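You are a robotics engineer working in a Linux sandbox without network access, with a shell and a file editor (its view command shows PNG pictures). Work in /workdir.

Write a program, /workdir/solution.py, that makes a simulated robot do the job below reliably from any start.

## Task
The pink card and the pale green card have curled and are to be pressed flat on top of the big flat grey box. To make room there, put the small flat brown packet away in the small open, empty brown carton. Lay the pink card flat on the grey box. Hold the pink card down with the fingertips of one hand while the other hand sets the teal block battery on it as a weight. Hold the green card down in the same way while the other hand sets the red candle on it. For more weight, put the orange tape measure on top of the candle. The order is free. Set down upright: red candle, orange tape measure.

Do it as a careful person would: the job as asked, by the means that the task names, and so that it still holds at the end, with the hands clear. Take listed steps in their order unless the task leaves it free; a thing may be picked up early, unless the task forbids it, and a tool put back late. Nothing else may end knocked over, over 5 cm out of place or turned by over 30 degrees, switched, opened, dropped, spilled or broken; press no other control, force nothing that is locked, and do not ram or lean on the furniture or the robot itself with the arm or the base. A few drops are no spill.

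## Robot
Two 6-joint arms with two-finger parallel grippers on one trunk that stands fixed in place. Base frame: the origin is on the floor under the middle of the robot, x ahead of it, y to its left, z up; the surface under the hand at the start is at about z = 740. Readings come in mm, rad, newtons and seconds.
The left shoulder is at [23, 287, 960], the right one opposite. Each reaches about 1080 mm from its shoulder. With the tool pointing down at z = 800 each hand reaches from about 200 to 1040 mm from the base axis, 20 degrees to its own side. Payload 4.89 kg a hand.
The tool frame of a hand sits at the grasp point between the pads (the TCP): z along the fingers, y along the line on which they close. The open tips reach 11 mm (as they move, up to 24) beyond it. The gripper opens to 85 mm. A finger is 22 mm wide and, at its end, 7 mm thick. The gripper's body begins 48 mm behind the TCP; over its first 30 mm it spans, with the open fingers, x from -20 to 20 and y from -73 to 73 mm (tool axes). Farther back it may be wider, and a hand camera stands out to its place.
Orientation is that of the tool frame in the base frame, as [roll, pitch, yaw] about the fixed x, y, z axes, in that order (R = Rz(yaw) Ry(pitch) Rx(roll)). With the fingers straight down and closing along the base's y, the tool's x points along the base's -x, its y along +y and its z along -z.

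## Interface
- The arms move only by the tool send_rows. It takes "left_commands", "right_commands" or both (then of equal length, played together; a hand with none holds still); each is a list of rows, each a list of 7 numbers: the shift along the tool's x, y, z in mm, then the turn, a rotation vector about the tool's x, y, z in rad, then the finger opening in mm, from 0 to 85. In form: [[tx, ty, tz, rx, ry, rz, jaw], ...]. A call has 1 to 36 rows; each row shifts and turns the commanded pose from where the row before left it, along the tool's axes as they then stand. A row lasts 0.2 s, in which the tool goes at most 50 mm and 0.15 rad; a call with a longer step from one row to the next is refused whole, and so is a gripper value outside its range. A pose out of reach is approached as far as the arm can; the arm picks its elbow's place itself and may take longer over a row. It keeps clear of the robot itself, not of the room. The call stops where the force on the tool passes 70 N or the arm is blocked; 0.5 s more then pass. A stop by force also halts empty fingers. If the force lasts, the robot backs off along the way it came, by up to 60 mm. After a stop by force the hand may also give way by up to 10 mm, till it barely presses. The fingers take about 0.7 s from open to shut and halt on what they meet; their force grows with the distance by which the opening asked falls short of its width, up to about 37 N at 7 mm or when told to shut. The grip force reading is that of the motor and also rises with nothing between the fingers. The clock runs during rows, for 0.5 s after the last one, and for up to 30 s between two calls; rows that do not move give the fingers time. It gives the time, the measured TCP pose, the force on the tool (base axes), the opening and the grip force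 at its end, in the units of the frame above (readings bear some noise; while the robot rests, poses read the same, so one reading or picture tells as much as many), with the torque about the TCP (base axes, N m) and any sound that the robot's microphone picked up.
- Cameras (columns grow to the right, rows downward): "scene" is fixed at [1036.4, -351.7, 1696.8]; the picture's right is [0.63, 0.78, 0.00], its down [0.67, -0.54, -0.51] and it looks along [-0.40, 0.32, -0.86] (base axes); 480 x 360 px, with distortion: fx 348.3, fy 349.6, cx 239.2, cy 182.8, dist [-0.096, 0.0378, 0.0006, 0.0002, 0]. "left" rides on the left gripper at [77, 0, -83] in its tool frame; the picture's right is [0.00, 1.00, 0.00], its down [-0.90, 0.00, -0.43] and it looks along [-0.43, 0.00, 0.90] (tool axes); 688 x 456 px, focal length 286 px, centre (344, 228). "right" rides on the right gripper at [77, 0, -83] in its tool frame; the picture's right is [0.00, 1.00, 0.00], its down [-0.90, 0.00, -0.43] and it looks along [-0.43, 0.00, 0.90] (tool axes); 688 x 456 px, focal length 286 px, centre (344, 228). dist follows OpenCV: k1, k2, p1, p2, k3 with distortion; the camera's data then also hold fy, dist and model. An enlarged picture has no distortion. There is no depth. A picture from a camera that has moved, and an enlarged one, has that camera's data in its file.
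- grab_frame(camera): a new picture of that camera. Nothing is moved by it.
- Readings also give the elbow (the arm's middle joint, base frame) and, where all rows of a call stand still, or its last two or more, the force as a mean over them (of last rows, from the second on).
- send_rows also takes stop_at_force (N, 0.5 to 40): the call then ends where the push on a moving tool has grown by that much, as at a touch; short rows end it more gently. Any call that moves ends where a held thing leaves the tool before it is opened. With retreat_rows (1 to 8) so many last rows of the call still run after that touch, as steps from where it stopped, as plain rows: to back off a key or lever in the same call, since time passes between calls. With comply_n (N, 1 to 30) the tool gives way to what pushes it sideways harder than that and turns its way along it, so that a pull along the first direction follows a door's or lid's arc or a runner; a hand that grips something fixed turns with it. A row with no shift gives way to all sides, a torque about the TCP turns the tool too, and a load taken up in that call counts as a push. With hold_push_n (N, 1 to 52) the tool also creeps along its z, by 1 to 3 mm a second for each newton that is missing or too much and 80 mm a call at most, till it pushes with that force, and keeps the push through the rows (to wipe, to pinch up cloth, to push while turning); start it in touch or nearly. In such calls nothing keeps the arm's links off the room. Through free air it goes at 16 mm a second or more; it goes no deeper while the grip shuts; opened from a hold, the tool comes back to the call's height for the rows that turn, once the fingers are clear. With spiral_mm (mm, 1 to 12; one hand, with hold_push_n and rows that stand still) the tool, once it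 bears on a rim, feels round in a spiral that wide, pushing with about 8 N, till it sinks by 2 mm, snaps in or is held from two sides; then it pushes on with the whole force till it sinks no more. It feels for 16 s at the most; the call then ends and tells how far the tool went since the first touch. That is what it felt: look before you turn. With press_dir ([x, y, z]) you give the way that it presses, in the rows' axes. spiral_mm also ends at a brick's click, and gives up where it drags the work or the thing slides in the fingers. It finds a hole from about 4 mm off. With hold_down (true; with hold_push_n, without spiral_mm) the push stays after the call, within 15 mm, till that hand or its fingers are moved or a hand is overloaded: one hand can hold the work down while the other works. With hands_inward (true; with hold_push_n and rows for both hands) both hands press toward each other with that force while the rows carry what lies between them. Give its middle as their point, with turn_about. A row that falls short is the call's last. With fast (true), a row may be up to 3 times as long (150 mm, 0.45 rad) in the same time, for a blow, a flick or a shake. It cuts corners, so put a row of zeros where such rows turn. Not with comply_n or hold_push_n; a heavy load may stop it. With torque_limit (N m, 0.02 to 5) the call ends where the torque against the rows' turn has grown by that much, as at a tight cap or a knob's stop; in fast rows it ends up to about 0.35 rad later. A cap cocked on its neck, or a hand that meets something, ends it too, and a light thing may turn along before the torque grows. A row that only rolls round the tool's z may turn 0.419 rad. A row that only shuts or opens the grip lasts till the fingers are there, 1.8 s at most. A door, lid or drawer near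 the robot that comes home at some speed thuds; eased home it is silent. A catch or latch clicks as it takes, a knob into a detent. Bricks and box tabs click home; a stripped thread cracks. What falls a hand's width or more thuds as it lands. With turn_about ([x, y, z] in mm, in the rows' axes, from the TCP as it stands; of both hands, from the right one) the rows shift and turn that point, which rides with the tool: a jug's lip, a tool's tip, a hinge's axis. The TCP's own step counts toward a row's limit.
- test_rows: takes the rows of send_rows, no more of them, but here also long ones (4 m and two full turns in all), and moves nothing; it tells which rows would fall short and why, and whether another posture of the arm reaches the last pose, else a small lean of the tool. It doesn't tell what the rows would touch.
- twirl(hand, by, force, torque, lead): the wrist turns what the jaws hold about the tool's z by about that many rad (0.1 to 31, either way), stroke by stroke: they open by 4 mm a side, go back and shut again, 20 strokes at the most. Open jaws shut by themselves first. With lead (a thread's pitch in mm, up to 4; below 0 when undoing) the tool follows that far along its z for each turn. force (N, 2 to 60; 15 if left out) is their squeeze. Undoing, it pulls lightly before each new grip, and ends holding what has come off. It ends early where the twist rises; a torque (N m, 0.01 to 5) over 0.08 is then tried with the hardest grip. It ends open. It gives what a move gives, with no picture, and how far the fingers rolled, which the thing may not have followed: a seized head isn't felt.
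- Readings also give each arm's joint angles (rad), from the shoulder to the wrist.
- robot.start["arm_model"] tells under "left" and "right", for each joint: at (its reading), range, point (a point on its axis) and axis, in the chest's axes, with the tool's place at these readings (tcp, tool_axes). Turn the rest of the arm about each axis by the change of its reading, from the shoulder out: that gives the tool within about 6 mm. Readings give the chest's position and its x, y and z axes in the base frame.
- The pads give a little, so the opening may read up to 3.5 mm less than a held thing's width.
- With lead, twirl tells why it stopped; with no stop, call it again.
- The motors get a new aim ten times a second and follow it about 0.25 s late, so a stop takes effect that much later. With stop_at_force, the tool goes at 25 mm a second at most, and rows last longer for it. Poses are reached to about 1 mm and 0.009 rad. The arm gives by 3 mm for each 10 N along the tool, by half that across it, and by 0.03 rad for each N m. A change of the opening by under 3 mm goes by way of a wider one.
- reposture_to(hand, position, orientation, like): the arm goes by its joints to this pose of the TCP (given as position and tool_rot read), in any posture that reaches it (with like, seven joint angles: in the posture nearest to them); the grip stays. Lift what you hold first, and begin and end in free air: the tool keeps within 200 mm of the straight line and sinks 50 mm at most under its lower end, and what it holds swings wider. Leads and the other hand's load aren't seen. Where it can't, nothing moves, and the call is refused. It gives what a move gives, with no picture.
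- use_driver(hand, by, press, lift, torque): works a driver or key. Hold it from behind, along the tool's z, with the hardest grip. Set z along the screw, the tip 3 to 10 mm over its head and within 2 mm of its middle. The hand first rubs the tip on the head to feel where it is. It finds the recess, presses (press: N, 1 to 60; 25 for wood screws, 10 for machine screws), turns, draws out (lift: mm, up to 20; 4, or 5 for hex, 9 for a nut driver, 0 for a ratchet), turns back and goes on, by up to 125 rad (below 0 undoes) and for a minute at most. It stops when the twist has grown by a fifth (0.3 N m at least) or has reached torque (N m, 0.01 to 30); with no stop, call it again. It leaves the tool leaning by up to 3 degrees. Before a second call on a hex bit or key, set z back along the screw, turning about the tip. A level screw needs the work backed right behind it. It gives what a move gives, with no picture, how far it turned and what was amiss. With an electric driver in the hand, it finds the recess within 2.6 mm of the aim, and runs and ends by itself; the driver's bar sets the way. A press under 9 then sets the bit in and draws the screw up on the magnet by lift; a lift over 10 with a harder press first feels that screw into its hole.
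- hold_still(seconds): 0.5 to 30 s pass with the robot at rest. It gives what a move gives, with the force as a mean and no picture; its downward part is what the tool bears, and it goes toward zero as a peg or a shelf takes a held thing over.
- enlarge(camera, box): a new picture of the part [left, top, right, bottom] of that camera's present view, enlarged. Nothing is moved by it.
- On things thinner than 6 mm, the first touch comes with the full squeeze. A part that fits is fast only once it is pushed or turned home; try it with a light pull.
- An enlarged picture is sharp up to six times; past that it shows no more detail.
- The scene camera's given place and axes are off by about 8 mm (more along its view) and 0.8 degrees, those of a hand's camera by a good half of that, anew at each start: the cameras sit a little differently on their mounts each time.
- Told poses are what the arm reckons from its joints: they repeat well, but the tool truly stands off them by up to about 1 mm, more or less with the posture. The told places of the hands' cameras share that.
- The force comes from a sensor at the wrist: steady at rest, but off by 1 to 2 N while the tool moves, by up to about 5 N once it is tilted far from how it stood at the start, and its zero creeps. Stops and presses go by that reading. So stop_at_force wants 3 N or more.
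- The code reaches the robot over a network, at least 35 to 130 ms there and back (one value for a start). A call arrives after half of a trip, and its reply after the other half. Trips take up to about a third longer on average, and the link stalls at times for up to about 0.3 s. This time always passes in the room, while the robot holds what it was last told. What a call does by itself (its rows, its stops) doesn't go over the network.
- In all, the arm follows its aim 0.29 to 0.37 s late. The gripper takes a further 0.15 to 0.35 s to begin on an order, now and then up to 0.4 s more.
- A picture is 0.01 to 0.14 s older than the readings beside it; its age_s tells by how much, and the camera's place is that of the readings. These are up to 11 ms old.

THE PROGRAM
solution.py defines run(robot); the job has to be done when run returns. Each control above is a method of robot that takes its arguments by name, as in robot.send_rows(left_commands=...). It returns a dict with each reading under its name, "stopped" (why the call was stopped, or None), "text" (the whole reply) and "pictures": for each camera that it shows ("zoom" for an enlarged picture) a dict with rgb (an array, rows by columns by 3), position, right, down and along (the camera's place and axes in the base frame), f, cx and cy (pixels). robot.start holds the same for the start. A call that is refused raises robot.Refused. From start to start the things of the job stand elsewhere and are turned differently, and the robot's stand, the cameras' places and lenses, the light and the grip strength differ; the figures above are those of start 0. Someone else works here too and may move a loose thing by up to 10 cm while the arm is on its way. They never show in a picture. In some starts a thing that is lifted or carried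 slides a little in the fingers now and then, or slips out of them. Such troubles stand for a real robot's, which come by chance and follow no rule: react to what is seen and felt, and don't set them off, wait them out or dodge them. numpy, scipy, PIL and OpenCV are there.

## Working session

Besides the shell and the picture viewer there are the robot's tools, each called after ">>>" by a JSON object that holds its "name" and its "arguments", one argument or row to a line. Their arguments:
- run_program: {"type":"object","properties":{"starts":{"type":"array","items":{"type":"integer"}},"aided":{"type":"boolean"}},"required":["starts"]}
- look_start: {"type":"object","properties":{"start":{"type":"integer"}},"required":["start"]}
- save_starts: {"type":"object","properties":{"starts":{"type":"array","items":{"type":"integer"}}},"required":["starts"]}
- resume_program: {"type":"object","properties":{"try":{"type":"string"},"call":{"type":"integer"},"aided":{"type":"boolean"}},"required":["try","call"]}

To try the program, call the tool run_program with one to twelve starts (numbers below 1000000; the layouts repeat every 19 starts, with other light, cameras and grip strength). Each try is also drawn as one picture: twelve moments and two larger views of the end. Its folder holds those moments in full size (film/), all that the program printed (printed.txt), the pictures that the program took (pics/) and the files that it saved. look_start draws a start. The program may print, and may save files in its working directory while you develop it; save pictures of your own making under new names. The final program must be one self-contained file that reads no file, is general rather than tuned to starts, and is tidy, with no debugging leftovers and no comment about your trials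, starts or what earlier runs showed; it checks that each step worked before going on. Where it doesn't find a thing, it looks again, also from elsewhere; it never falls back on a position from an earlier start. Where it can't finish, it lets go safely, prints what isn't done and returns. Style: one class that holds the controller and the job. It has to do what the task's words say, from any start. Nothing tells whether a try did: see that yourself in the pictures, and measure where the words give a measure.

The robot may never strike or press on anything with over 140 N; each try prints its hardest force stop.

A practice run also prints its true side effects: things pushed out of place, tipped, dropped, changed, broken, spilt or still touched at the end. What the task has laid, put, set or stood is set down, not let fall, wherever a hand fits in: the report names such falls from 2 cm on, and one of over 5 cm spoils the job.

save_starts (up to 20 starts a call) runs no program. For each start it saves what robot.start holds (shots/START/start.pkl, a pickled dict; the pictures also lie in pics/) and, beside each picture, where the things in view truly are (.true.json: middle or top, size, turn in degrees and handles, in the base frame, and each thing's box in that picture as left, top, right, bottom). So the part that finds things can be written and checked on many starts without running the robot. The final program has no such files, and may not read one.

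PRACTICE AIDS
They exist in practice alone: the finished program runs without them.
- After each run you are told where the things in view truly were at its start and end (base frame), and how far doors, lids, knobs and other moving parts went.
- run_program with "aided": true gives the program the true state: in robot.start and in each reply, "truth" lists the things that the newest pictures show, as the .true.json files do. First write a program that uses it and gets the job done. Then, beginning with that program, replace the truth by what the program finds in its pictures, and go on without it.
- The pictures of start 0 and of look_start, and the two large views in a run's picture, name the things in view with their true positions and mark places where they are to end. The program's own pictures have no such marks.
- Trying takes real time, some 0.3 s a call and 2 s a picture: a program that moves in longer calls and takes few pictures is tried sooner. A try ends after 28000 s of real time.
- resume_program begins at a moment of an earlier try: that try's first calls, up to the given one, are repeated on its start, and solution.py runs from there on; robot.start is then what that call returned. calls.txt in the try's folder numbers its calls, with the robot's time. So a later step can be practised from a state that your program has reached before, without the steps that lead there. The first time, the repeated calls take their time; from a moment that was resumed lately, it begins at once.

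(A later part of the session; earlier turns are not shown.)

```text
truly, at the start (base frame, mm): flat packet middle [721.0, 143.0, 839.0], turned 176.0 degrees; small brown carton inside top [560.0, -310.0, 744.0], turned 0.0 degrees; index card middle [435.0, -50.0, 852.0], turned 0.0 degrees; box of napkin rings middle [717.0, 83.0, 785.0], turned -94.0 degrees; teal nine volt battery middle [414.0, 420.0, 748.0], turned 14.0 degrees; green index card middle [643.0, 25.0, 830.0], turned 176.0 degrees; red pillar candle middle [513.0, 352.0, 775.0], turned 138.0 degrees; orange tape measure middle [651.0, -157.0, 774.0], turned -2.0 degrees; sewing machine hand wheel middle [615.0, 441.0, 980.0], turned to -0.0 degrees (shut 0.0, open 360.0); sewing machine winder spindle middle [590.0, 504.0, 1046.0], turned to -0.0 degrees (shut 0.0, open 360.0); sewing machine bobbin winder middle [590.0, 512.0, 1043.0], slid to 0.0 (shut 0.0, open 12.0); small brown carton left flap middle [496.0, -310.0, 885.0], turned to 100.1 degrees (shut 0.0, open 150.0); recipe tin lid middle [445.0, -50.0, 843.0], turned to -0.0 degrees (shut 0.0, open 100.0); small white box front flap middle [350.0, 259.0, 864.0], turned to 92.0 degrees (shut 0.0, open 150.0); sewing machine stitch dial middle [537.0, 523.0, 980.0], turned to 0.0 degrees (shut 0.0, open 144.0); sewing machine reverse button middle [547.0, 481.0, 875.0], slid to -0.0 (shut 0.0, open 3.0)
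truly, at the end (base frame, mm): flat packet middle [672.0, -391.0, 749.0], turned -71.0 degrees; small brown carton inside top [560.0, -310.0, 744.0], turned 0.0 degrees; index card middle [727.0, 149.0, 831.0], turned 14.0 degrees; box of napkin rings middle [717.0, 83.0, 785.0], turned -94.0 degrees; teal nine volt battery middle [742.0, 152.0, 841.0], turned -77.0 degrees; green index card middle [644.0, 26.0, 830.0], turned 177.0 degrees; red pillar candle middle [634.0, 28.0, 866.0], turned 120.0 degrees; orange tape measure middle [634.0, 27.0, 935.0], turned 11.0 degrees; computer tower disc tray middle [476.0, -565.0, 1064.0], slid to 0.0 (shut 0.0, open 140.0); sewing machine winder spindle middle [590.0, 504.0, 1046.0], turned to -0.0 degrees (shut 0.0, open 360.0); sewing machine bobbin winder middle [590.0, 512.0, 1043.0], slid to 0.0 (shut 0.0, open 12.0); computer tower eject button middle [419.0, -621.0, 1042.0], slid to -0.0 (shut 0.0, open 3.0); sewing machine stitch dial middle [537.0, 523.0, 980.0], turned to 0.0 degrees (shut 0.0, open 144.0); sewing machine hand wheel middle [615.0, 441.0, 980.0], turned to -0.0 degrees (shut 0.0, open 360.0); computer tower middle [627.0, -562.0, 928.0], turned -89.0 degrees; small brown carton left flap middle [496.0, -310.0, 885.0], turned to 100.1 degrees (shut 0.0, open 150.0)
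truly, parts that move: sewing machine hand wheel turns from 0 (shut) to 360 (open) degrees: -0 at the start, -0 to -0 on the way, -0 at the end; sewing machine winder spindle turns from 0 (shut) to 360 (open) degrees: -0 at the start, -0 to -0 on the way, -0 at the end; sewing machine bobbin winder slides from 0 (shut) to 12 (open) mm: 0 at the start, 0 to 0 on the way, 0 at the end; small brown carton left flap turns from 0 (shut) to 150 (open) degrees: 100.1 at the start, 100.1 to 100.1 on the way, 100.1 at the end; recipe tin lid turns from 0 (shut) to 100 (open) degrees: -0 at the start, -0 to -0 on the way, -0 at the end; small white box front flap turns from 0 (shut) to 150 (open) degrees: 92 at the start, 92 to 92 on the way, 92 at the end; sewing machine stitch dial turns from 0 (shut) to 144 (open) degrees: 0 at the start, 0 to 0 on the way, 0 at the end; sewing machine reverse button slides from 0 (shut) to 3 (open) mm: -0 at the start, -0 to -0 on the way, -0 at the end
the packet slipped out of the fingers
the packet cannot be found
the packet cannot be found
the packet cannot be found
the packet cannot be found
the packet cannot be found
Not in place: packet

start 84: the program ran to its end; ended at 364 s after 157 calls; force stops 0; side effects: none; picture: runs/013_start84/film.png
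truly, at the start (base frame, mm): flat packet middle [643.0, 370.0, 839.0], turned -79.0 degrees; small brown carton inside top [560.0, 40.0, 744.0], turned 0.0 degrees; index card middle [435.0, 300.0, 852.0], turned 0.0 degrees; box of napkin rings middle [702.0, 382.0, 785.0], turned 11.0 degrees; teal nine volt battery middle [420.0, 760.0, 748.0], turned -90.0 degrees; green index card middle [776.0, 325.0, 830.0], turned -79.0 degrees; red pillar candle middle [753.0, 811.0, 775.0], turned -63.0 degrees; orange tape measure middle [713.0, 152.0, 774.0], turned 11.0 degrees; small brown carton left flap middle [496.0, 40.0, 885.0], turned to 100.1 degrees (shut 0.0, open 150.0); small white box front flap middle [350.0, 609.0, 864.0], turned to 92.0 degrees (shut 0.0, open 150.0); computer tower middle [627.0, -212.0, 928.0], turned -89.0 degrees; small brown carton middle [560.0, 40.0, 790.0], turned 0.0 degrees; recipe tin lid middle [445.0, 300.0, 843.0], turned to -0.0 degrees (shut 0.0, open 100.0); small white box middle [395.0, 615.0, 782.0], turned -82.0 degrees; sewing machine hand wheel middle [615.0, 791.0, 980.0], turned to -0.0 degrees (shut 0.0, open 360.0); recipe tin middle [450.0, 300.0, 790.0], turned -90.0 degrees
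truly, at the end (base frame, mm): flat packet middle [554.0, 41.0, 785.0], turned -180.0 degrees; index card middle [633.0, 369.0, 831.0], turned -75.0 degrees; box of napkin rings middle [702.0, 382.0, 785.0], turned 11.0 degrees; teal nine volt battery middle [637.0, 357.0, 841.0], turned 135.0 degrees; green index card middle [776.0, 326.0, 830.0], turned -79.0 degrees; red pillar candle middle [775.0, 338.0, 866.0], turned 97.0 degrees; orange tape measure middle [775.0, 338.0, 935.0], turned 25.0 degrees; small white box front flap middle [350.0, 609.0, 864.0], turned to 92.0 degrees (shut 0.0, open 150.0); recipe tin lid middle [445.0, 300.0, 843.0], turned to -0.0 degrees (shut 0.0, open 100.0); recipe tin middle [450.0, 300.0, 790.0], turned -90.0 degrees; small white box middle [395.0, 615.0, 782.0], turned -82.0 degrees; computer tower eject button middle [419.0, -271.0, 1042.0], slid to -0.0 (shut 0.0, open 3.0); computer tower disc tray middle [476.0, -215.0, 1064.0], slid to 0.0 (shut 0.0, open 140.0); sewing machine hand wheel middle [615.0, 791.0, 980.0], turned to -0.0 degrees (shut 0.0, open 360.0); sewing machine power switch middle [572.0, 795.0, 825.0], slid to 0.0 (shut 0.0, open 14.0); sewing machine winder spindle middle [590.0, 854.0, 1046.0], turned to -0.0 degrees (shut 0.0, open 360.0)
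truly, parts that move: small brown carton left flap turns from 0 (shut) to 150 (open) degrees: 100.1 at the start, 100.1 to 100.1 on the way, 100.1 at the end; small white box front flap turns from 0 (shut) to 150 (open) degrees: 92 at the start, 92 to 92 on the way, 92 at the end; recipe tin lid turns from 0 (shut) to 100 (open) degrees: -0 at the start, -0 to -0 on the way, -0 at the end; sewing machine hand wheel turns from 0 (shut) to 360 (open) degrees: -0 at the start, -0 to -0 on the way, -0 at the end; sewing machine winder spindle turns from 0 (shut) to 360 (open) degrees: -0 at the start, -0 to -0 on the way, -0 at the end; computer tower disc tray slides from 0 (shut) to 140 (open) mm: 0 at the start, 0 to 0 on the way, 0 at the end; computer tower eject button slides from 0 (shut) to 3 (open) mm: -0 at the start, -0 to -0 on the way, -0 at the end; sewing machine bobbin winder slides from 0 (shut) to 12 (open) mm: 0 at the start, 0 to 0 on the way, 0 at the end
The job is done.

start 86: the program ran to its end; ended at 338 s after 154 calls; force stops 0; side effects: none; picture: runs/013_start86/film.png
truly, at the start (base frame, mm): flat packet middle [690.0, 36.0, 839.0], turned -77.0 degrees; index card middle [485.0, 0.0, 852.0], turned 0.0 degrees; box of napkin rings middle [748.0, 49.0, 785.0], turned 13.0 degrees; teal nine volt battery middle [470.0, 460.0, 748.0], turned -90.0 degrees; green index card middle [824.0, -5.0, 830.0], turned -77.0 degrees; red pillar candle middle [842.0, 314.0, 775.0], turned 41.0 degrees; orange tape measure middle [853.0, -175.0, 774.0], turned 159.0 degrees; small brown carton left flap middle [546.0, -260.0, 885.0], turned to 100.1 degrees (shut 0.0, open 150.0); small white box front flap middle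 [400.0, 309.0, 864.0], turned to 92.0 degrees (shut 0.0, open 150.0); sewing machine hand wheel middle [665.0, 491.0, 980.0], turned to -0.0 degrees (shut 0.0, open 360.0); recipe tin lid middle [495.0, 0.0, 843.0], turned to -0.0 degrees (shut 0.0, open 100.0); small brown carton middle [610.0, -260.0, 790.0], turned 0.0 degrees; sewing machine winder spindle middle [640.0, 554.0, 1046.0], turned to -0.0 degrees (shut 0.0, open 360.0); sewing machine bobbin winder middle [640.0, 562.0, 1043.0], slid to 0.0 (shut 0.0, open 12.0); small white box middle [445.0, 315.0, 782.0], turned -82.0 degrees; recipe tin middle [500.0, 0.0, 790.0], turned -90.0 degrees
truly, at the end (base frame, mm): flat packet middle [610.0, -296.0, 775.0], turned 180.0 degrees; index card middle [684.0, 92.0, 831.0], turned 13.0 degrees; box of napkin rings middle [748.0, 49.0, 785.0], turned 13.0 degrees; teal nine volt battery middle [671.0, 89.0, 841.0], turned -2.0 degrees; green index card middle [825.0, -5.0, 830.0], turned -77.0 degrees; red pillar candle middle [821.0, 7.0, 866.0], turned -141.0 degrees; orange tape measure middle [820.0, 7.0, 935.0], turned 178.0 degrees; computer tower disc tray middle [526.0, -515.0, 1064.0], slid to 0.0 (shut 0.0, open 140.0); computer tower eject button middle [469.0, -571.0, 1042.0], slid to -0.0 (shut 0.0, open 3.0); sewing machine winder spindle middle [640.0, 554.0, 1046.0], turned to -0.0 degrees (shut 0.0, open 360.0); sewing machine bobbin winder middle [640.0, 562.0, 1043.0], slid to 0.0 (shut 0.0, open 12.0); sewing machine hand wheel middle [665.0, 491.0, 980.0], turned to -0.0 degrees (shut 0.0, open 360.0); computer tower power button middle [467.0, -516.0, 920.0], slid to -0.0 (shut 0.0, open 3.0); small white box front flap middle [400.0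, 309.0, 864.0], turned to 92.0 degrees (shut 0.0, open 150.0); computer tower middle [677.0, -512.0, 928.0], turned -89.0 degrees
truly, parts that move: small brown carton left flap turns from 0 (shut) to 150 (open) degrees: 100.1 at the start, 100.1 to 100.1 on the way, 100.1 at the end; small white box front flap turns from 0 (shut) to 150 (open) degrees: 92 at the start, 92 to 92 on the way, 92 at the end; sewing machine hand wheel turns from 0 (shut) to 360 (open) degrees: -0 at the start, -0 to -0 on the way, -0 at the end; recipe tin lid turns from 0 (shut) to 100 (open) degrees: -0 at the start, -0 to -0 on the way, -0 at the end; sewing machine winder spindle turns from 0 (shut) to 360 (open) degrees: -0 at the start, -0 to -0 on the way, -0 at the end; sewing machine bobbin winder slides from 0 (shut) to 12 (open) mm: 0 at the start, 0 to 0 on the way, 0 at the end; sewing machine stitch dial turns from 0 (shut) to 144 (open) degrees: 0 at the start, 0 to 0 on the way, 0 at the end; computer tower disc tray slides from 0 (shut) to 140 (open) mm: 0 at the start, 0 to 0 on the way, 0 at the end
The job is done.

start 87: the program ran to its end; ended at 446 s after 189 calls; force stops 0; side effects: none; picture: runs/013_start87/film.png
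truly, at the start (base frame, mm): flat packet middle [813.0, 127.0, 839.0], turned -94.0 degrees; small brown carton inside top [560.0, -360.0, 744.0], turned 0.0 degrees; index card middle [435.0, -100.0, 852.0], turned 0.0 degrees; box of napkin rings middle [873.0, 123.0, 785.0], turned -4.0 degrees; teal nine volt battery middle [420.0, 360.0, 748.0], turned -90.0 degrees; green index card middle [930.0, 49.0, 830.0], turned -94.0 degrees; red pillar candle middle [770.0, 365.0, 775.0], turned -42.0 degrees; orange tape measure middle [575.0, -163.0, 774.0], turned 159.0 degrees; sewing machine winder spindle middle [590.0, 454.0, 1046.0], turned to -0.0 degrees (shut 0.0, open 360.0); sewing machine bobbin winder middle [590.0, 462.0, 1043.0], slid to 0.0 (shut 0.0, open 12.0); sewing machine hand wheel middle [615.0, 391.0, 980.0], turned to -0.0 degrees (shut 0.0, open 360.0); sewing machine stitch dial middle [537.0, 473.0, 980.0], turned to 0.0 degrees (shut 0.0, open 144.0); sewing machine reverse button middle [547.0, 431.0, 875.0], slid to -0.0 (shut 0.0, open 3.0); recipe tin lid middle [445.0, -100.0, 843.0], turned to -0.0 degrees (shut 0.0, open 100.0); sewing machine start and stop button middle [544.0, 476.0, 875.0], slid to -0.0 (shut 0.0, open 3.0); small brown carton left flap middle [496.0, -360.0, 885.0], turned to 100.1 degrees (shut 0.0, open 150.0)
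truly, at the end (base frame, mm): flat packet middle [541.0, -413.0, 796.0], turned 157.0 degrees; index card middle [855.0, 158.0, 831.0], turned 40.0 degrees; box of napkin rings middle [873.0, 123.0, 785.0], turned -4.0 degrees; teal nine volt battery middle [865.0, 165.0, 841.0], turned 70.0 degrees; green index card middle [930.0, 49.0, 830.0], turned -94.0 degrees; red pillar candle middle [931.0, 36.0, 866.0], turned 130.0 degrees; orange tape measure middle [929.0, 38.0, 935.0], turned -37.0 degrees; sewing machine winder spindle middle [590.0, 454.0, 1046.0], turned to -0.0 degrees (shut 0.0, open 360.0); sewing machine bobbin winder middle [590.0, 462.0, 1043.0], slid to 0.0 (shut 0.0, open 12.0); sewing machine hand wheel middle [615.0, 391.0, 980.0], turned to -0.0 degrees (shut 0.0, open 360.0); computer tower disc tray middle [476.0, -615.0, 1064.0], slid to 0.0 (shut 0.0, open 140.0); computer tower eject button middle [419.0, -671.0, 1042.0], slid to -0.0 (shut 0.0, open 3.0); sewing machine middle [594.0, 596.0, 908.0], turned -86.0 degrees; small brown carton left flap middle [496.0, -360.0, 885.0], turned to 100.1 degrees (shut 0.0, open 150.0); computer tower power button middle [417.0, -616.0, 920.0], slid to -0.0 (shut 0.0, open 3.0)
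truly, parts that move: sewing machine winder spindle turns from 0 (shut) to 360 (open) degrees: -0 at the start, -0 to -0 on the way, -0 at the end; sewing machine bobbin winder slides from 0 (shut) to 12 (open) mm: 0 at the start, 0 to 0 on the way, 0 at the end; sewing machine hand wheel turns from 0 (shut) to 360 (open) degrees: -0 at the start, -0 to -0 on the way, -0 at the end; sewing machine stitch dial turns from 0 (shut) to 144 (open) degrees: 0 at the start, 0 to 0 on the way, 0 at the end; sewing machine reverse button slides from 0 (shut) to 3 (open) mm: -0 at the start, -0 to -0 on the way, -0 at the end; recipe tin lid turns from 0 (shut) to 100 (open) degrees: -0 at the start, -0 to -0 on the way, -0 at the end; sewing machine start and stop button slides from 0 (shut) to 3 (open) mm: -0 at the start, -0 to -0 on the way, -0 at the end; small brown carton left flap turns from 0 (shut) to 150 (open) degrees: 100.1 at the start, 100.1 to 100.1 on the way, 100.1 at the end
The job is done.

start 89: the program ran to its end; ended at 558 s after 250 calls; force stops 0; side effects: none; picture: runs/013_start89/film.png
truly, at the start (base frame, mm): flat packet middle [852.0, 11.0, 839.0], turned -84.0 degrees; small brown carton inside top [760.0, -360.0, 744.0], turned 0.0 degrees; index card middle [635.0, -100.0, 852.0], turned 0.0 degrees; box of napkin rings middle [912.0, 18.0, 785.0], turned 6.0 degrees; teal nine volt battery middle [620.0, 360.0, 748.0], turned -90.0 degrees; green index card middle [982.0, -45.0, 830.0], turned -84.0 degrees; red pillar candle middle [745.0, 273.0, 775.0], turned -8.0 degrees; orange tape measure middle [903.0, -221.0, 774.0], turned -164.0 degrees; small white box front flap middle [550.0, 209.0,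 864.0], turned to 92.0 degrees (shut 0.0, open 150.0); small brown carton left flap middle [696.0, -360.0, 885.0], turned to 100.1 degrees (shut 0.0, open 150.0); recipe tin lid middle [645.0, -100.0, 843.0], turned to -0.0 degrees (shut 0.0, open 100.0); small white box middle [595.0, 215.0, 782.0], turned -82.0 degrees; recipe tin middle [650.0, -100.0, 790.0], turned -90.0 degrees; sewing machine stitch dial middle [737.0, 473.0, 980.0], turned to 0.0 degrees (shut 0.0, open 144.0); sewing machine hand wheel middle [815.0, 391.0, 980.0], turned to -0.0 degrees (shut 0.0, open 360.0); sewing machine winder spindle middle [790.0, 454.0, 1046.0], turned to -0.0 degrees (shut 0.0, open 360.0)
truly, at the end (base frame, mm): flat packet middle [760.0, -395.0, 775.0], turned -180.0 degrees; small brown carton inside top [760.0, -360.0, 744.0], turned 0.0 degrees; index card middle [928.0, 92.0, 831.0], turned 8.0 degrees; box of napkin rings middle [912.0, 18.0, 785.0], turned 7.0 degrees; teal nine volt battery middle [943.0, 94.0, 841.0], turned -172.0 degrees; green index card middle [982.0, -45.0, 830.0], turned -83.0 degrees; red pillar candle middle [981.0, -32.0, 866.0], turned -151.0 degrees; orange tape measure middle [982.0, -31.0, 935.0], turned -54.0 degrees; computer tower disc tray middle [676.0, -615.0, 1064.0], slid to 0.0 (shut 0.0, open 140.0); sewing machine winder spindle middle [790.0, 454.0, 1046.0], turned to -0.0 degrees (shut 0.0, open 360.0); sewing machine bobbin winder middle [790.0, 462.0, 1043.0], slid to 0.0 (shut 0.0, open 12.0); sewing machine stitch dial middle [737.0, 473.0, 980.0], turned to 0.0 degrees (shut 0.0, open 144.0); computer tower power button middle [617.0, -616.0, 920.0], slid to -0.0 (shut 0.0, open 3.0); sewing machine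 hand wheel middle [815.0, 391.0, 980.0], turned to -0.0 degrees (shut 0.0, open 360.0); small brown carton left flap middle [696.0, -360.0, 885.0], turned to 100.1 degrees (shut 0.0, open 150.0)
truly, parts that move: small white box front flap turns from 0 (shut) to 150 (open) degrees: 92 at the start, 92 to 92 on the way, 92 at the end; small brown carton left flap turns from 0 (shut) to 150 (open) degrees: 100.1 at the start, 100.1 to 100.1 on the way, 100.1 at the end; recipe tin lid turns from 0 (shut) to 100 (open) degrees: -0 at the start, -0 to -0 on the way, -0 at the end; sewing machine stitch dial turns from 0 (shut) to 144 (open) degrees: 0 at the start, 0 to 0 on the way, 0 at the end; sewing machine hand wheel turns from 0 (shut) to 360 (open) degrees: -0 at the start, -0 to -0 on the way, -0 at the end; sewing machine winder spindle turns from 0 (shut) to 360 (open) degrees: -0 at the start, -0 to -0 on the way, -0 at the end; sewing machine bobbin winder slides from 0 (shut) to 12 (open) mm: 0 at the start, 0 to 0 on the way, 0 at the end; computer tower disc tray slides from 0 (shut) to 140 (open) mm: 0 at the start, 0 to 0 on the way, 0 at the end
there is no clear way to do the next step
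there is no clear way to do the next step
there is no clear way to do the next step
the pink card was not under the fingertips
The job is done.

start 91: the program ran to its end; ended at 380 s after 181 calls; force stops 0; side effects: none; picture: runs/013_start91/film.png
truly, at the start (base frame, mm): flat packet middle [682.0, 69.0, 839.0], turned 171.0 degrees; small brown carton inside top [560.0, -360.0, 744.0], turned 0.0 degrees; index card middle [435.0, -100.0, 852.0], turned 0.0 degrees; box of napkin rings middle [672.0, 10.0, 785.0], turned -100.0 degrees; teal nine volt battery middle [420.0, 360.0, 748.0], turned -90.0 degrees; green index card middle [593.0, -40.0, 830.0], turned 171.0 degrees; red pillar candle middle [737.0, 320.0, 775.0], turned -89.0 degrees; orange tape measure middle [848.0, -248.0, 774.0], turned -169.0 degrees; sewing machine hand wheel middle [615.0, 391.0, 980.0], turned to -0.0 degrees (shut 0.0, open 360.0); sewing machine winder spindle middle [590.0, 454.0, 1046.0], turned to -0.0 degrees (shut 0.0, open 360.0); sewing machine bobbin winder middle [590.0, 462.0, 1043.0], slid to 0.0 (shut 0.0, open 12.0); sewing machine stitch dial middle [537.0, 473.0, 980.0], turned to 0.0 degrees (shut 0.0, open 144.0); sewing machine power switch middle [572.0, 395.0, 825.0], slid to 0.0 (shut 0.0, open 14.0); sewing machine middle [594.0, 596.0, 908.0], turned -86.0 degrees; recipe tin lid middle [445.0, -100.0, 843.0], turned to -0.0 degrees (shut 0.0, open 100.0); small brown carton left flap middle [496.0, -360.0, 885.0], turned to 100.1 degrees (shut 0.0, open 150.0)
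truly, at the end (base frame, mm): flat packet middle [550.0, -385.0, 798.0], turned 154.0 degrees; small brown carton inside top [560.0, -360.0, 744.0], turned 0.0 degrees; index card middle [722.0, 62.0, 831.0], turned 37.0 degrees; box of napkin rings middle [672.0, 10.0, 785.0], turned -99.0 degrees; teal nine volt battery middle [733.0, 70.0, 841.0], turned -142.0 degrees; green index card middle [593.0, -40.0, 830.0], turned 170.0 degrees; red pillar candle middle [579.0, -39.0, 866.0], turned -144.0 degrees; orange tape measure middle [581.0, -39.0, 935.0], turned -145.0 degrees; sewing machine winder spindle middle [590.0, 454.0, 1046.0], turned to -0.0 degrees (shut 0.0, open 360.0); sewing machine bobbin winder middle [590.0, 462.0, 1043.0], slid to 0.0 (shut 0.0, open 12.0); computer tower disc tray middle [476.0, -615.0, 1064.0], slid to 0.0 (shut 0.0, open 140.0); sewing machine stitch dial middle [537.0, 473.0, 980.0], turned to 0.0 degrees (shut 0.0, open 144.0); computer tower eject button middle [419.0, -671.0, 1042.0], slid to -0.0 (shut 0.0, open 3.0); sewing machine hand wheel middle [615.0, 391.0, 980.0], turned to -0.0 degrees (shut 0.0, open 360.0); computer tower power button middle [417.0, -616.0, 920.0], slid to -0.0 (shut 0.0, open 3.0); small brown carton left flap middle [496.0, -360.0, 885.0], turned to 100.1 degrees (shut 0.0, open 150.0)
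truly, parts that move: sewing machine hand wheel turns from 0 (shut) to 360 (open) degrees: -0 at the start, -0 to -0 on the way, -0 at the end; sewing machine winder spindle turns from 0 (shut) to 360 (open) degrees: -0 at the start, -0 to -0 on the way, -0 at the end; sewing machine bobbin winder slides from 0 (shut) to 12 (open) mm: 0 at the start, 0 to 0 on the way, 0 at the end; sewing machine stitch dial turns from 0 (shut) to 144 (open) degrees: 0 at the start, 0 to 0 on the way, 0 at the end; sewing machine power switch slides from 0 (shut) to 14 (open) mm: 0 at the start, 0 to 0 on the way, 0 at the end; recipe tin lid turns from 0 (shut) to 100 (open) degrees: -0 at the start, -0 to -0 on the way, -0 at the end; small brown carton left flap turns from 0 (shut) to 150 (open) degrees: 100.1 at the start, 100.1 to 100.1 on the way, 100.1 at the end; small white box front flap turns from 0 (shut) to 150 (open) degrees: 92 at the start, 92 to 92 on the way, 92 at the end
the packet slipped out of the fingers
the right arm did not arrive: stopped in row 1 (right hand): the held thing left the tool; the commanded pose is now the measured one
the battery slipped out of the fingers
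The job is done.

start 92: the program ran to its end; ended at 365 s after 161 calls; force stops 0; side effects: none; picture: runs/013_start92/film.png
truly, at the start (base frame, mm): flat packet middle [810.0, 52.0, 839.0], turned 87.0 degrees; small brown carton inside top [510.0, -410.0, 744.0], turned 0.0 degrees; index card middle [385.0, -150.0, 852.0], turned 0.0 degrees; box of napkin rings middle [750.0, 55.0, 785.0], turned 177.0 degrees; teal nine volt battery middle [370.0, 310.0, 748.0], turned -90.0 degrees; green index card middle [692.0, 128.0, 830.0], turned 87.0 degrees; red pillar candle middle [632.0, 265.0, 775.0], turned 156.0 degrees; orange tape measure middle [525.0, -167.0, 774.0], turned -84.0 degrees; sewing machine hand wheel middle [565.0, 341.0, 980.0], turned to -0.0 degrees (shut 0.0, open 360.0); sewing machine winder spindle middle [540.0, 404.0, 1046.0], turned to -0.0 degrees (shut 0.0, open 360.0); sewing machine bobbin winder middle [540.0, 412.0, 1043.0], slid to 0.0 (shut 0.0, open 12.0); sewing machine stitch dial middle [487.0, 423.0, 980.0], turned to 0.0 degrees (shut 0.0, open 144.0); sewing machine reverse button middle [497.0, 381.0, 875.0], slid to -0.0 (shut 0.0, open 3.0); sewing machine start and stop button middle [494.0, 426.0, 875.0], slid to -0.0 (shut 0.0, open 3.0); sewing machine power switch middle [522.0, 345.0, 825.0], slid to 0.0 (shut 0.0, open 14.0); sewing machine middle [544.0, 546.0, 908.0], turned -86.0 degrees
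truly, at the end (base frame, mm): flat packet middle [510.0, -464.0, 775.0], turned 0.0 degrees; small brown carton inside top [510.0, -410.0, 744.0], turned 0.0 degrees; index card middle [717.0, 3.0, 831.0], turned -10.0 degrees; box of napkin rings middle [750.0, 55.0, 785.0], turned 177.0 degrees; teal nine volt battery middle [727.0, 2.0, 841.0], turned -175.0 degrees; green index card middle [692.0, 128.0, 830.0], turned 87.0 degrees; red pillar candle middle [694.0, 138.0, 866.0], turned 153.0 degrees; orange tape measure middle [696.0, 134.0, 935.0], turned -168.0 degrees; sewing machine winder spindle middle [540.0, 404.0, 1046.0], turned to -0.0 degrees (shut 0.0, open 360.0); sewing machine bobbin winder middle [540.0, 412.0, 1043.0], slid to 0.0 (shut 0.0, open 12.0); sewing machine hand wheel middle [565.0, 341.0, 980.0], turned to -0.0 degrees (shut 0.0, open 360.0); small brown carton left flap middle [446.0, -410.0, 885.0], turned to 100.1 degrees (shut 0.0, open 150.0); sewing machine middle [544.0, 546.0, 908.0], turned -86.0 degrees; computer tower middle [577.0, -662.0, 928.0], turned -89.0 degrees
truly, parts that move: sewing machine hand wheel turns from 0 (shut) to 360 (open) degrees: -0 at the start, -0 to -0 on the way, -0 at the end; sewing machine winder spindle turns from 0 (shut) to 360 (open) degrees: -0 at the start, -0 to -0 on the way, -0 at the end; sewing machine bobbin winder slides from 0 (shut) to 12 (open) mm: 0 at the start, 0 to 0 on the way, 0 at the end; sewing machine stitch dial turns from 0 (shut) to 144 (open) degrees: 0 at the start, 0 to 0 on the way, 0 at the end; sewing machine reverse button slides from 0 (shut) to 3 (open) mm: -0 at the start, -0 to -0 on the way, -0 at the end; sewing machine start and stop button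 slides from 0 (shut) to 3 (open) mm: -0 at the start, -0 to -0 on the way, -0 at the end; sewing machine power switch slides from 0 (shut) to 14 (open) mm: 0 at the start, 0 to 0 on the way, 0 at the end; recipe tin lid turns from 0 (shut) to 100 (open) degrees: -0 at the start, -0 to -0 on the way, -0 at the end
The job is done.

start 93: the program ran to its end; ended at 303 s after 151 calls; force stops 0; side effects: none; picture: runs/013_start93/film.png
truly, at the start (base frame, mm): flat packet middle [611.0, -62.0, 839.0], turned -87.0 degrees; small brown carton inside top [560.0, -360.0, 744.0], turned 0.0 degrees; index card middle [435.0, -100.0, 852.0], turned 0.0 degrees; box of napkin rings middle [671.0, -59.0, 785.0], turned 3.0 degrees; teal nine volt battery middle [420.0, 360.0, 748.0], turned -90.0 degrees; green index card middle [736.0, -126.0, 830.0], turned -87.0 degrees; red pillar candle middle [539.0, 290.0, 775.0], turned -85.0 degrees; orange tape measure middle [811.0, -245.0, 774.0], turned 63.0 degrees; small brown carton left flap middle [496.0, -360.0, 885.0], turned to 100.1 degrees (shut 0.0, open 150.0); sewing machine hand wheel middle [615.0, 391.0, 980.0], turned to -0.0 degrees (shut 0.0, open 360.0); sewing machine winder spindle middle [590.0, 454.0, 1046.0], turned to -0.0 degrees (shut 0.0, open 360.0); sewing machine bobbin winder middle [590.0, 462.0, 1043.0], slid to 0.0 (shut 0.0, open 12.0); small brown carton middle [560.0, -360.0, 790.0], turned 0.0 degrees; computer tower middle [627.0, -612.0, 928.0], turned -89.0 degrees; sewing machine stitch dial middle [537.0, 473.0, 980.0], turned to 0.0 degrees (shut 0.0, open 144.0); small white box front flap middle [350.0, 209.0, 864.0], turned to 92.0 degrees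 (shut 0.0, open 150.0)
truly, at the end (base frame, mm): flat packet middle [560.0, -394.0, 775.0], turned 0.0 degrees; small brown carton inside top [560.0, -360.0, 744.0], turned 0.0 degrees; index card middle [612.0, -6.0, 831.0], turned 18.0 degrees; box of napkin rings middle [671.0, -59.0, 785.0], turned 3.0 degrees; teal nine volt battery middle [620.0, -2.0, 841.0], turned -162.0 degrees; green index card middle [736.0, -126.0, 830.0], turned -87.0 degrees; red pillar candle middle [738.0, -137.0, 866.0], turned -113.0 degrees; orange tape measure middle [737.0, -136.0, 935.0], turned 79.0 degrees; sewing machine winder spindle middle [590.0, 454.0, 1046.0], turned to -0.0 degrees (shut 0.0, open 360.0); sewing machine bobbin winder middle [590.0, 462.0, 1043.0], slid to 0.0 (shut 0.0, open 12.0); sewing machine stitch dial middle [537.0, 473.0, 980.0], turned to 0.0 degrees (shut 0.0, open 144.0); sewing machine hand wheel middle [615.0, 391.0, 980.0], turned to -0.0 degrees (shut 0.0, open 360.0); sewing machine start and stop button middle [544.0, 476.0, 875.0], slid to -0.0 (shut 0.0, open 3.0); small brown carton left flap middle [495.0, -360.0, 885.0], turned to 100.1 degrees (shut 0.0, open 150.0); sewing machine reverse button middle [547.0, 431.0, 875.0], slid to -0.0 (shut 0.0, open 3.0); computer tower middle [627.0, -612.0, 928.0], turned -89.0 degrees
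truly, parts that move: small brown carton left flap turns from 0 (shut) to 150 (open) degrees: 100.1 at the start, 100.1 to 100.1 on the way, 100.1 at the end; sewing machine hand wheel turns from 0 (shut) to 360 (open) degrees: -0 at the start, -0 to -0 on the way, -0 at the end; sewing machine winder spindle turns from 0 (shut) to 360 (open) degrees: -0 at the start, -0 to -0 on the way, -0 at the end; sewing machine bobbin winder slides from 0 (shut) to 12 (open) mm: 0 at the start, 0 to 0 on the way, 0 at the end; sewing machine stitch dial turns from 0 (shut) to 144 (open) degrees: 0 at the start, 0 to 0 on the way, 0 at the end; small white box front flap turns from 0 (shut) to 150 (open) degrees: 92 at the start, 92 to 92 on the way, 92 at the end; sewing machine reverse button slides from 0 (shut) to 3 (open) mm: -0 at the start, -0 to -0 on the way, -0 at the end; computer tower disc tray slides from 0 (shut) to 140 (open) mm: 0 at the start, 0 to 0 on the way, 0 at the end
The job is done.

start 94: the program ran to its end; ended at 378 s after 185 calls; force stops 0; side effects: none; picture: runs/013_start94/film.png
truly, at the start (base frame, mm): flat packet middle [672.0, 84.0, 839.0], turned 179.0 degrees; small brown carton inside top [560.0, -360.0, 744.0], turned 0.0 degrees; index card middle [435.0, -100.0, 852.0], turned 0.0 degrees; box of napkin rings middle [671.0, 24.0, 785.0], turned -91.0 degrees; teal nine volt battery middle [424.0, 365.0, 748.0], turned -84.0 degrees; green index card middle [600.0, -37.0, 830.0], turned 179.0 degrees; red pillar candle middle [681.0, 258.0, 775.0], turned -37.0 degrees; orange tape measure middle [704.0, -231.0, 774.0], turned -99.0 degrees; sewing machine hand wheel middle [615.0, 391.0, 980.0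], turned to -0.0 degrees (shut 0.0, open 360.0); sewing machine winder spindle middle [590.0, 454.0, 1046.0], turned to -0.0 degrees (shut 0.0, open 360.0); sewing machine bobbin winder middle [590.0, 462.0, 1043.0], slid to 0.0 (shut 0.0, open 12.0); sewing machine stitch dial middle [537.0, 473.0, 980.0], turned to 0.0 degrees (shut 0.0, open 144.0); sewing machine reverse button middle [547.0, 431.0, 875.0], slid to -0.0 (shut 0.0, open 3.0); sewing machine start and stop button middle [544.0, 476.0, 875.0], slid to -0.0 (shut 0.0, open 3.0); sewing machine power switch middle [572.0, 395.0, 825.0], slid to 0.0 (shut 0.0, open 14.0); small brown carton left flap middle [496.0, -360.0, 885.0], turned to 100.1 degrees (shut 0.0, open 150.0)
truly, at the end (base frame, mm): flat packet middle [551.0, -412.0, 789.0], turned 180.0 degrees; small brown carton inside top [560.0, -360.0, 744.0], turned 0.0 degrees; index card middle [709.0, 87.0, 831.0], turned 45.0 degrees; box of napkin rings middle [671.0, 24.0, 785.0], turned -91.0 degrees; teal nine volt battery middle [716.0, 99.0, 841.0], turned -135.0 degrees; green index card middle [600.0, -38.0, 830.0], turned 179.0 degrees; red pillar candle middle [591.0, -38.0, 866.0], turned 85.0 degrees; orange tape measure middle [590.0, -37.0, 935.0], turned -75.0 degrees; sewing machine winder spindle middle [590.0, 454.0, 1046.0], turned to -0.0 degrees (shut 0.0, open 360.0); sewing machine bobbin winder middle [590.0, 462.0, 1043.0], slid to 0.0 (shut 0.0, open 12.0); sewing machine hand wheel middle [615.0, 391.0, 980.0], turned to -0.0 degrees (shut 0.0, open 360.0); small brown carton left flap middle [495.0, -360.0, 885.0], turned to 100.1 degrees (shut 0.0, open 150.0); computer tower middle [627.0, -612.0, 928.0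], turned -89.0 degrees; sewing machine middle [594.0, 596.0, 908.0], turned -86.0 degrees; sewing machine power switch middle [572.0, 395.0, 825.0], slid to 0.0 (shut 0.0, open 14.0)
truly, parts that move: sewing machine hand wheel turns from 0 (shut) to 360 (open) degrees: -0 at the start, -0 to -0 on the way, -0 at the end; sewing machine winder spindle turns from 0 (shut) to 360 (open) degrees: -0 at the start, -0 to -0 on the way, -0 at the end; sewing machine bobbin winder slides from 0 (shut) to 12 (open) mm: 0 at the start, 0 to 0 on the way, 0 at the end; sewing machine stitch dial turns from 0 (shut) to 144 (open) degrees: 0 at the start, 0 to 0 on the way, 0 at the end; sewing machine reverse button slides from 0 (shut) to 3 (open) mm: -0 at the start, -0 to -0 on the way, -0 at the end; sewing machine start and stop button slides from 0 (shut) to 3 (open) mm: -0 at the start, -0 to -0 on the way, -0 at the end; sewing machine power switch slides from 0 (shut) to 14 (open) mm: 0 at the start, 0 to 0 on the way, 0 at the end; small brown carton left flap turns from 0 (shut) to 150 (open) degrees: 100.1 at the start, 100.1 to 100.1 on the way, 100.1 at the end
the tape measure slipped out of the fingers
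the tape measure slipped out of the fingers
The job is done.
```

```bash
cd /workdir; ls; ls runs | tail -20; ls runs/013_start82; ls runs/013_start82/pics | head -100; cat runs/013_start82/printed.txt
```

```text
dev
pics
runs
shots
solution.py
start0
011_start65
011_start66
011_start68
011_start69
011_start70
011_start71
011_start73
012_start70
013_start76
013_start79
013_start81
013_start82
013_start84
013_start86
013_start87
013_start89
013_start91
013_start92
013_start93
013_start94
calls.txt
film
film.png
log.txt
pics
printed.txt
solution.py
state146.pkl
state33.pkl
texts.txt
000_left.json
000_left.png
000_right.json
000_right.png
000_scene.json
000_scene.png
002_left.json
002_left.png
003_right.json
003_right.png
005_left.json
005_left.png
006_right.json
006_right.png
009_left.json
009_left.png
010_right.json
010_right.png
012_left.json
012_left.png
013_right.json
013_right.png
015_left.json
015_left.png
016_right.json
016_right.png
019_left.json
019_left.png
020_right.json
020_right.png
022_left.json
022_left.png
023_right.json
023_right.png
025_left.json
025_left.png
026_right.json
026_right.png
029_left.json
029_left.png
030_right.json
030_right.png
032_left.json
032_left.png
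033_right.json
033_right.png
035_left.json
035_left.png
036_right.json
036_right.png
039_left.json
039_left.png
040_right.json
040_right.png
051_right.json
051_right.png
054_right.json
054_right.png
057_right.json
057_right.png
059_right.json
059_right.png
064_left.json
064_left.png
065_right.json
065_right.png
068_left.json
068_left.png
069_right.json
069_right.png
071_left.json
071_left.png
072_right.json
072_right.png
074_left.json
074_left.png
075_right.json
075_right.png
078_left.json
078_left.png
079_right.json
079_right.png
081_left.json
081_left.png
082_right.json
082_right.png
084_left.json
084_left.png
085_right.json
085_right.png
088_left.json
088_left.png
089_right.json
089_right.png
091_left.json
091_left.png
092_right.json
092_right.png
094_left.json
094_left.png
the packet slipped out of the fingers
the packet cannot be found
the packet cannot be found
the packet cannot be found
the packet cannot be found
the packet cannot be found
Not in place: packet
```

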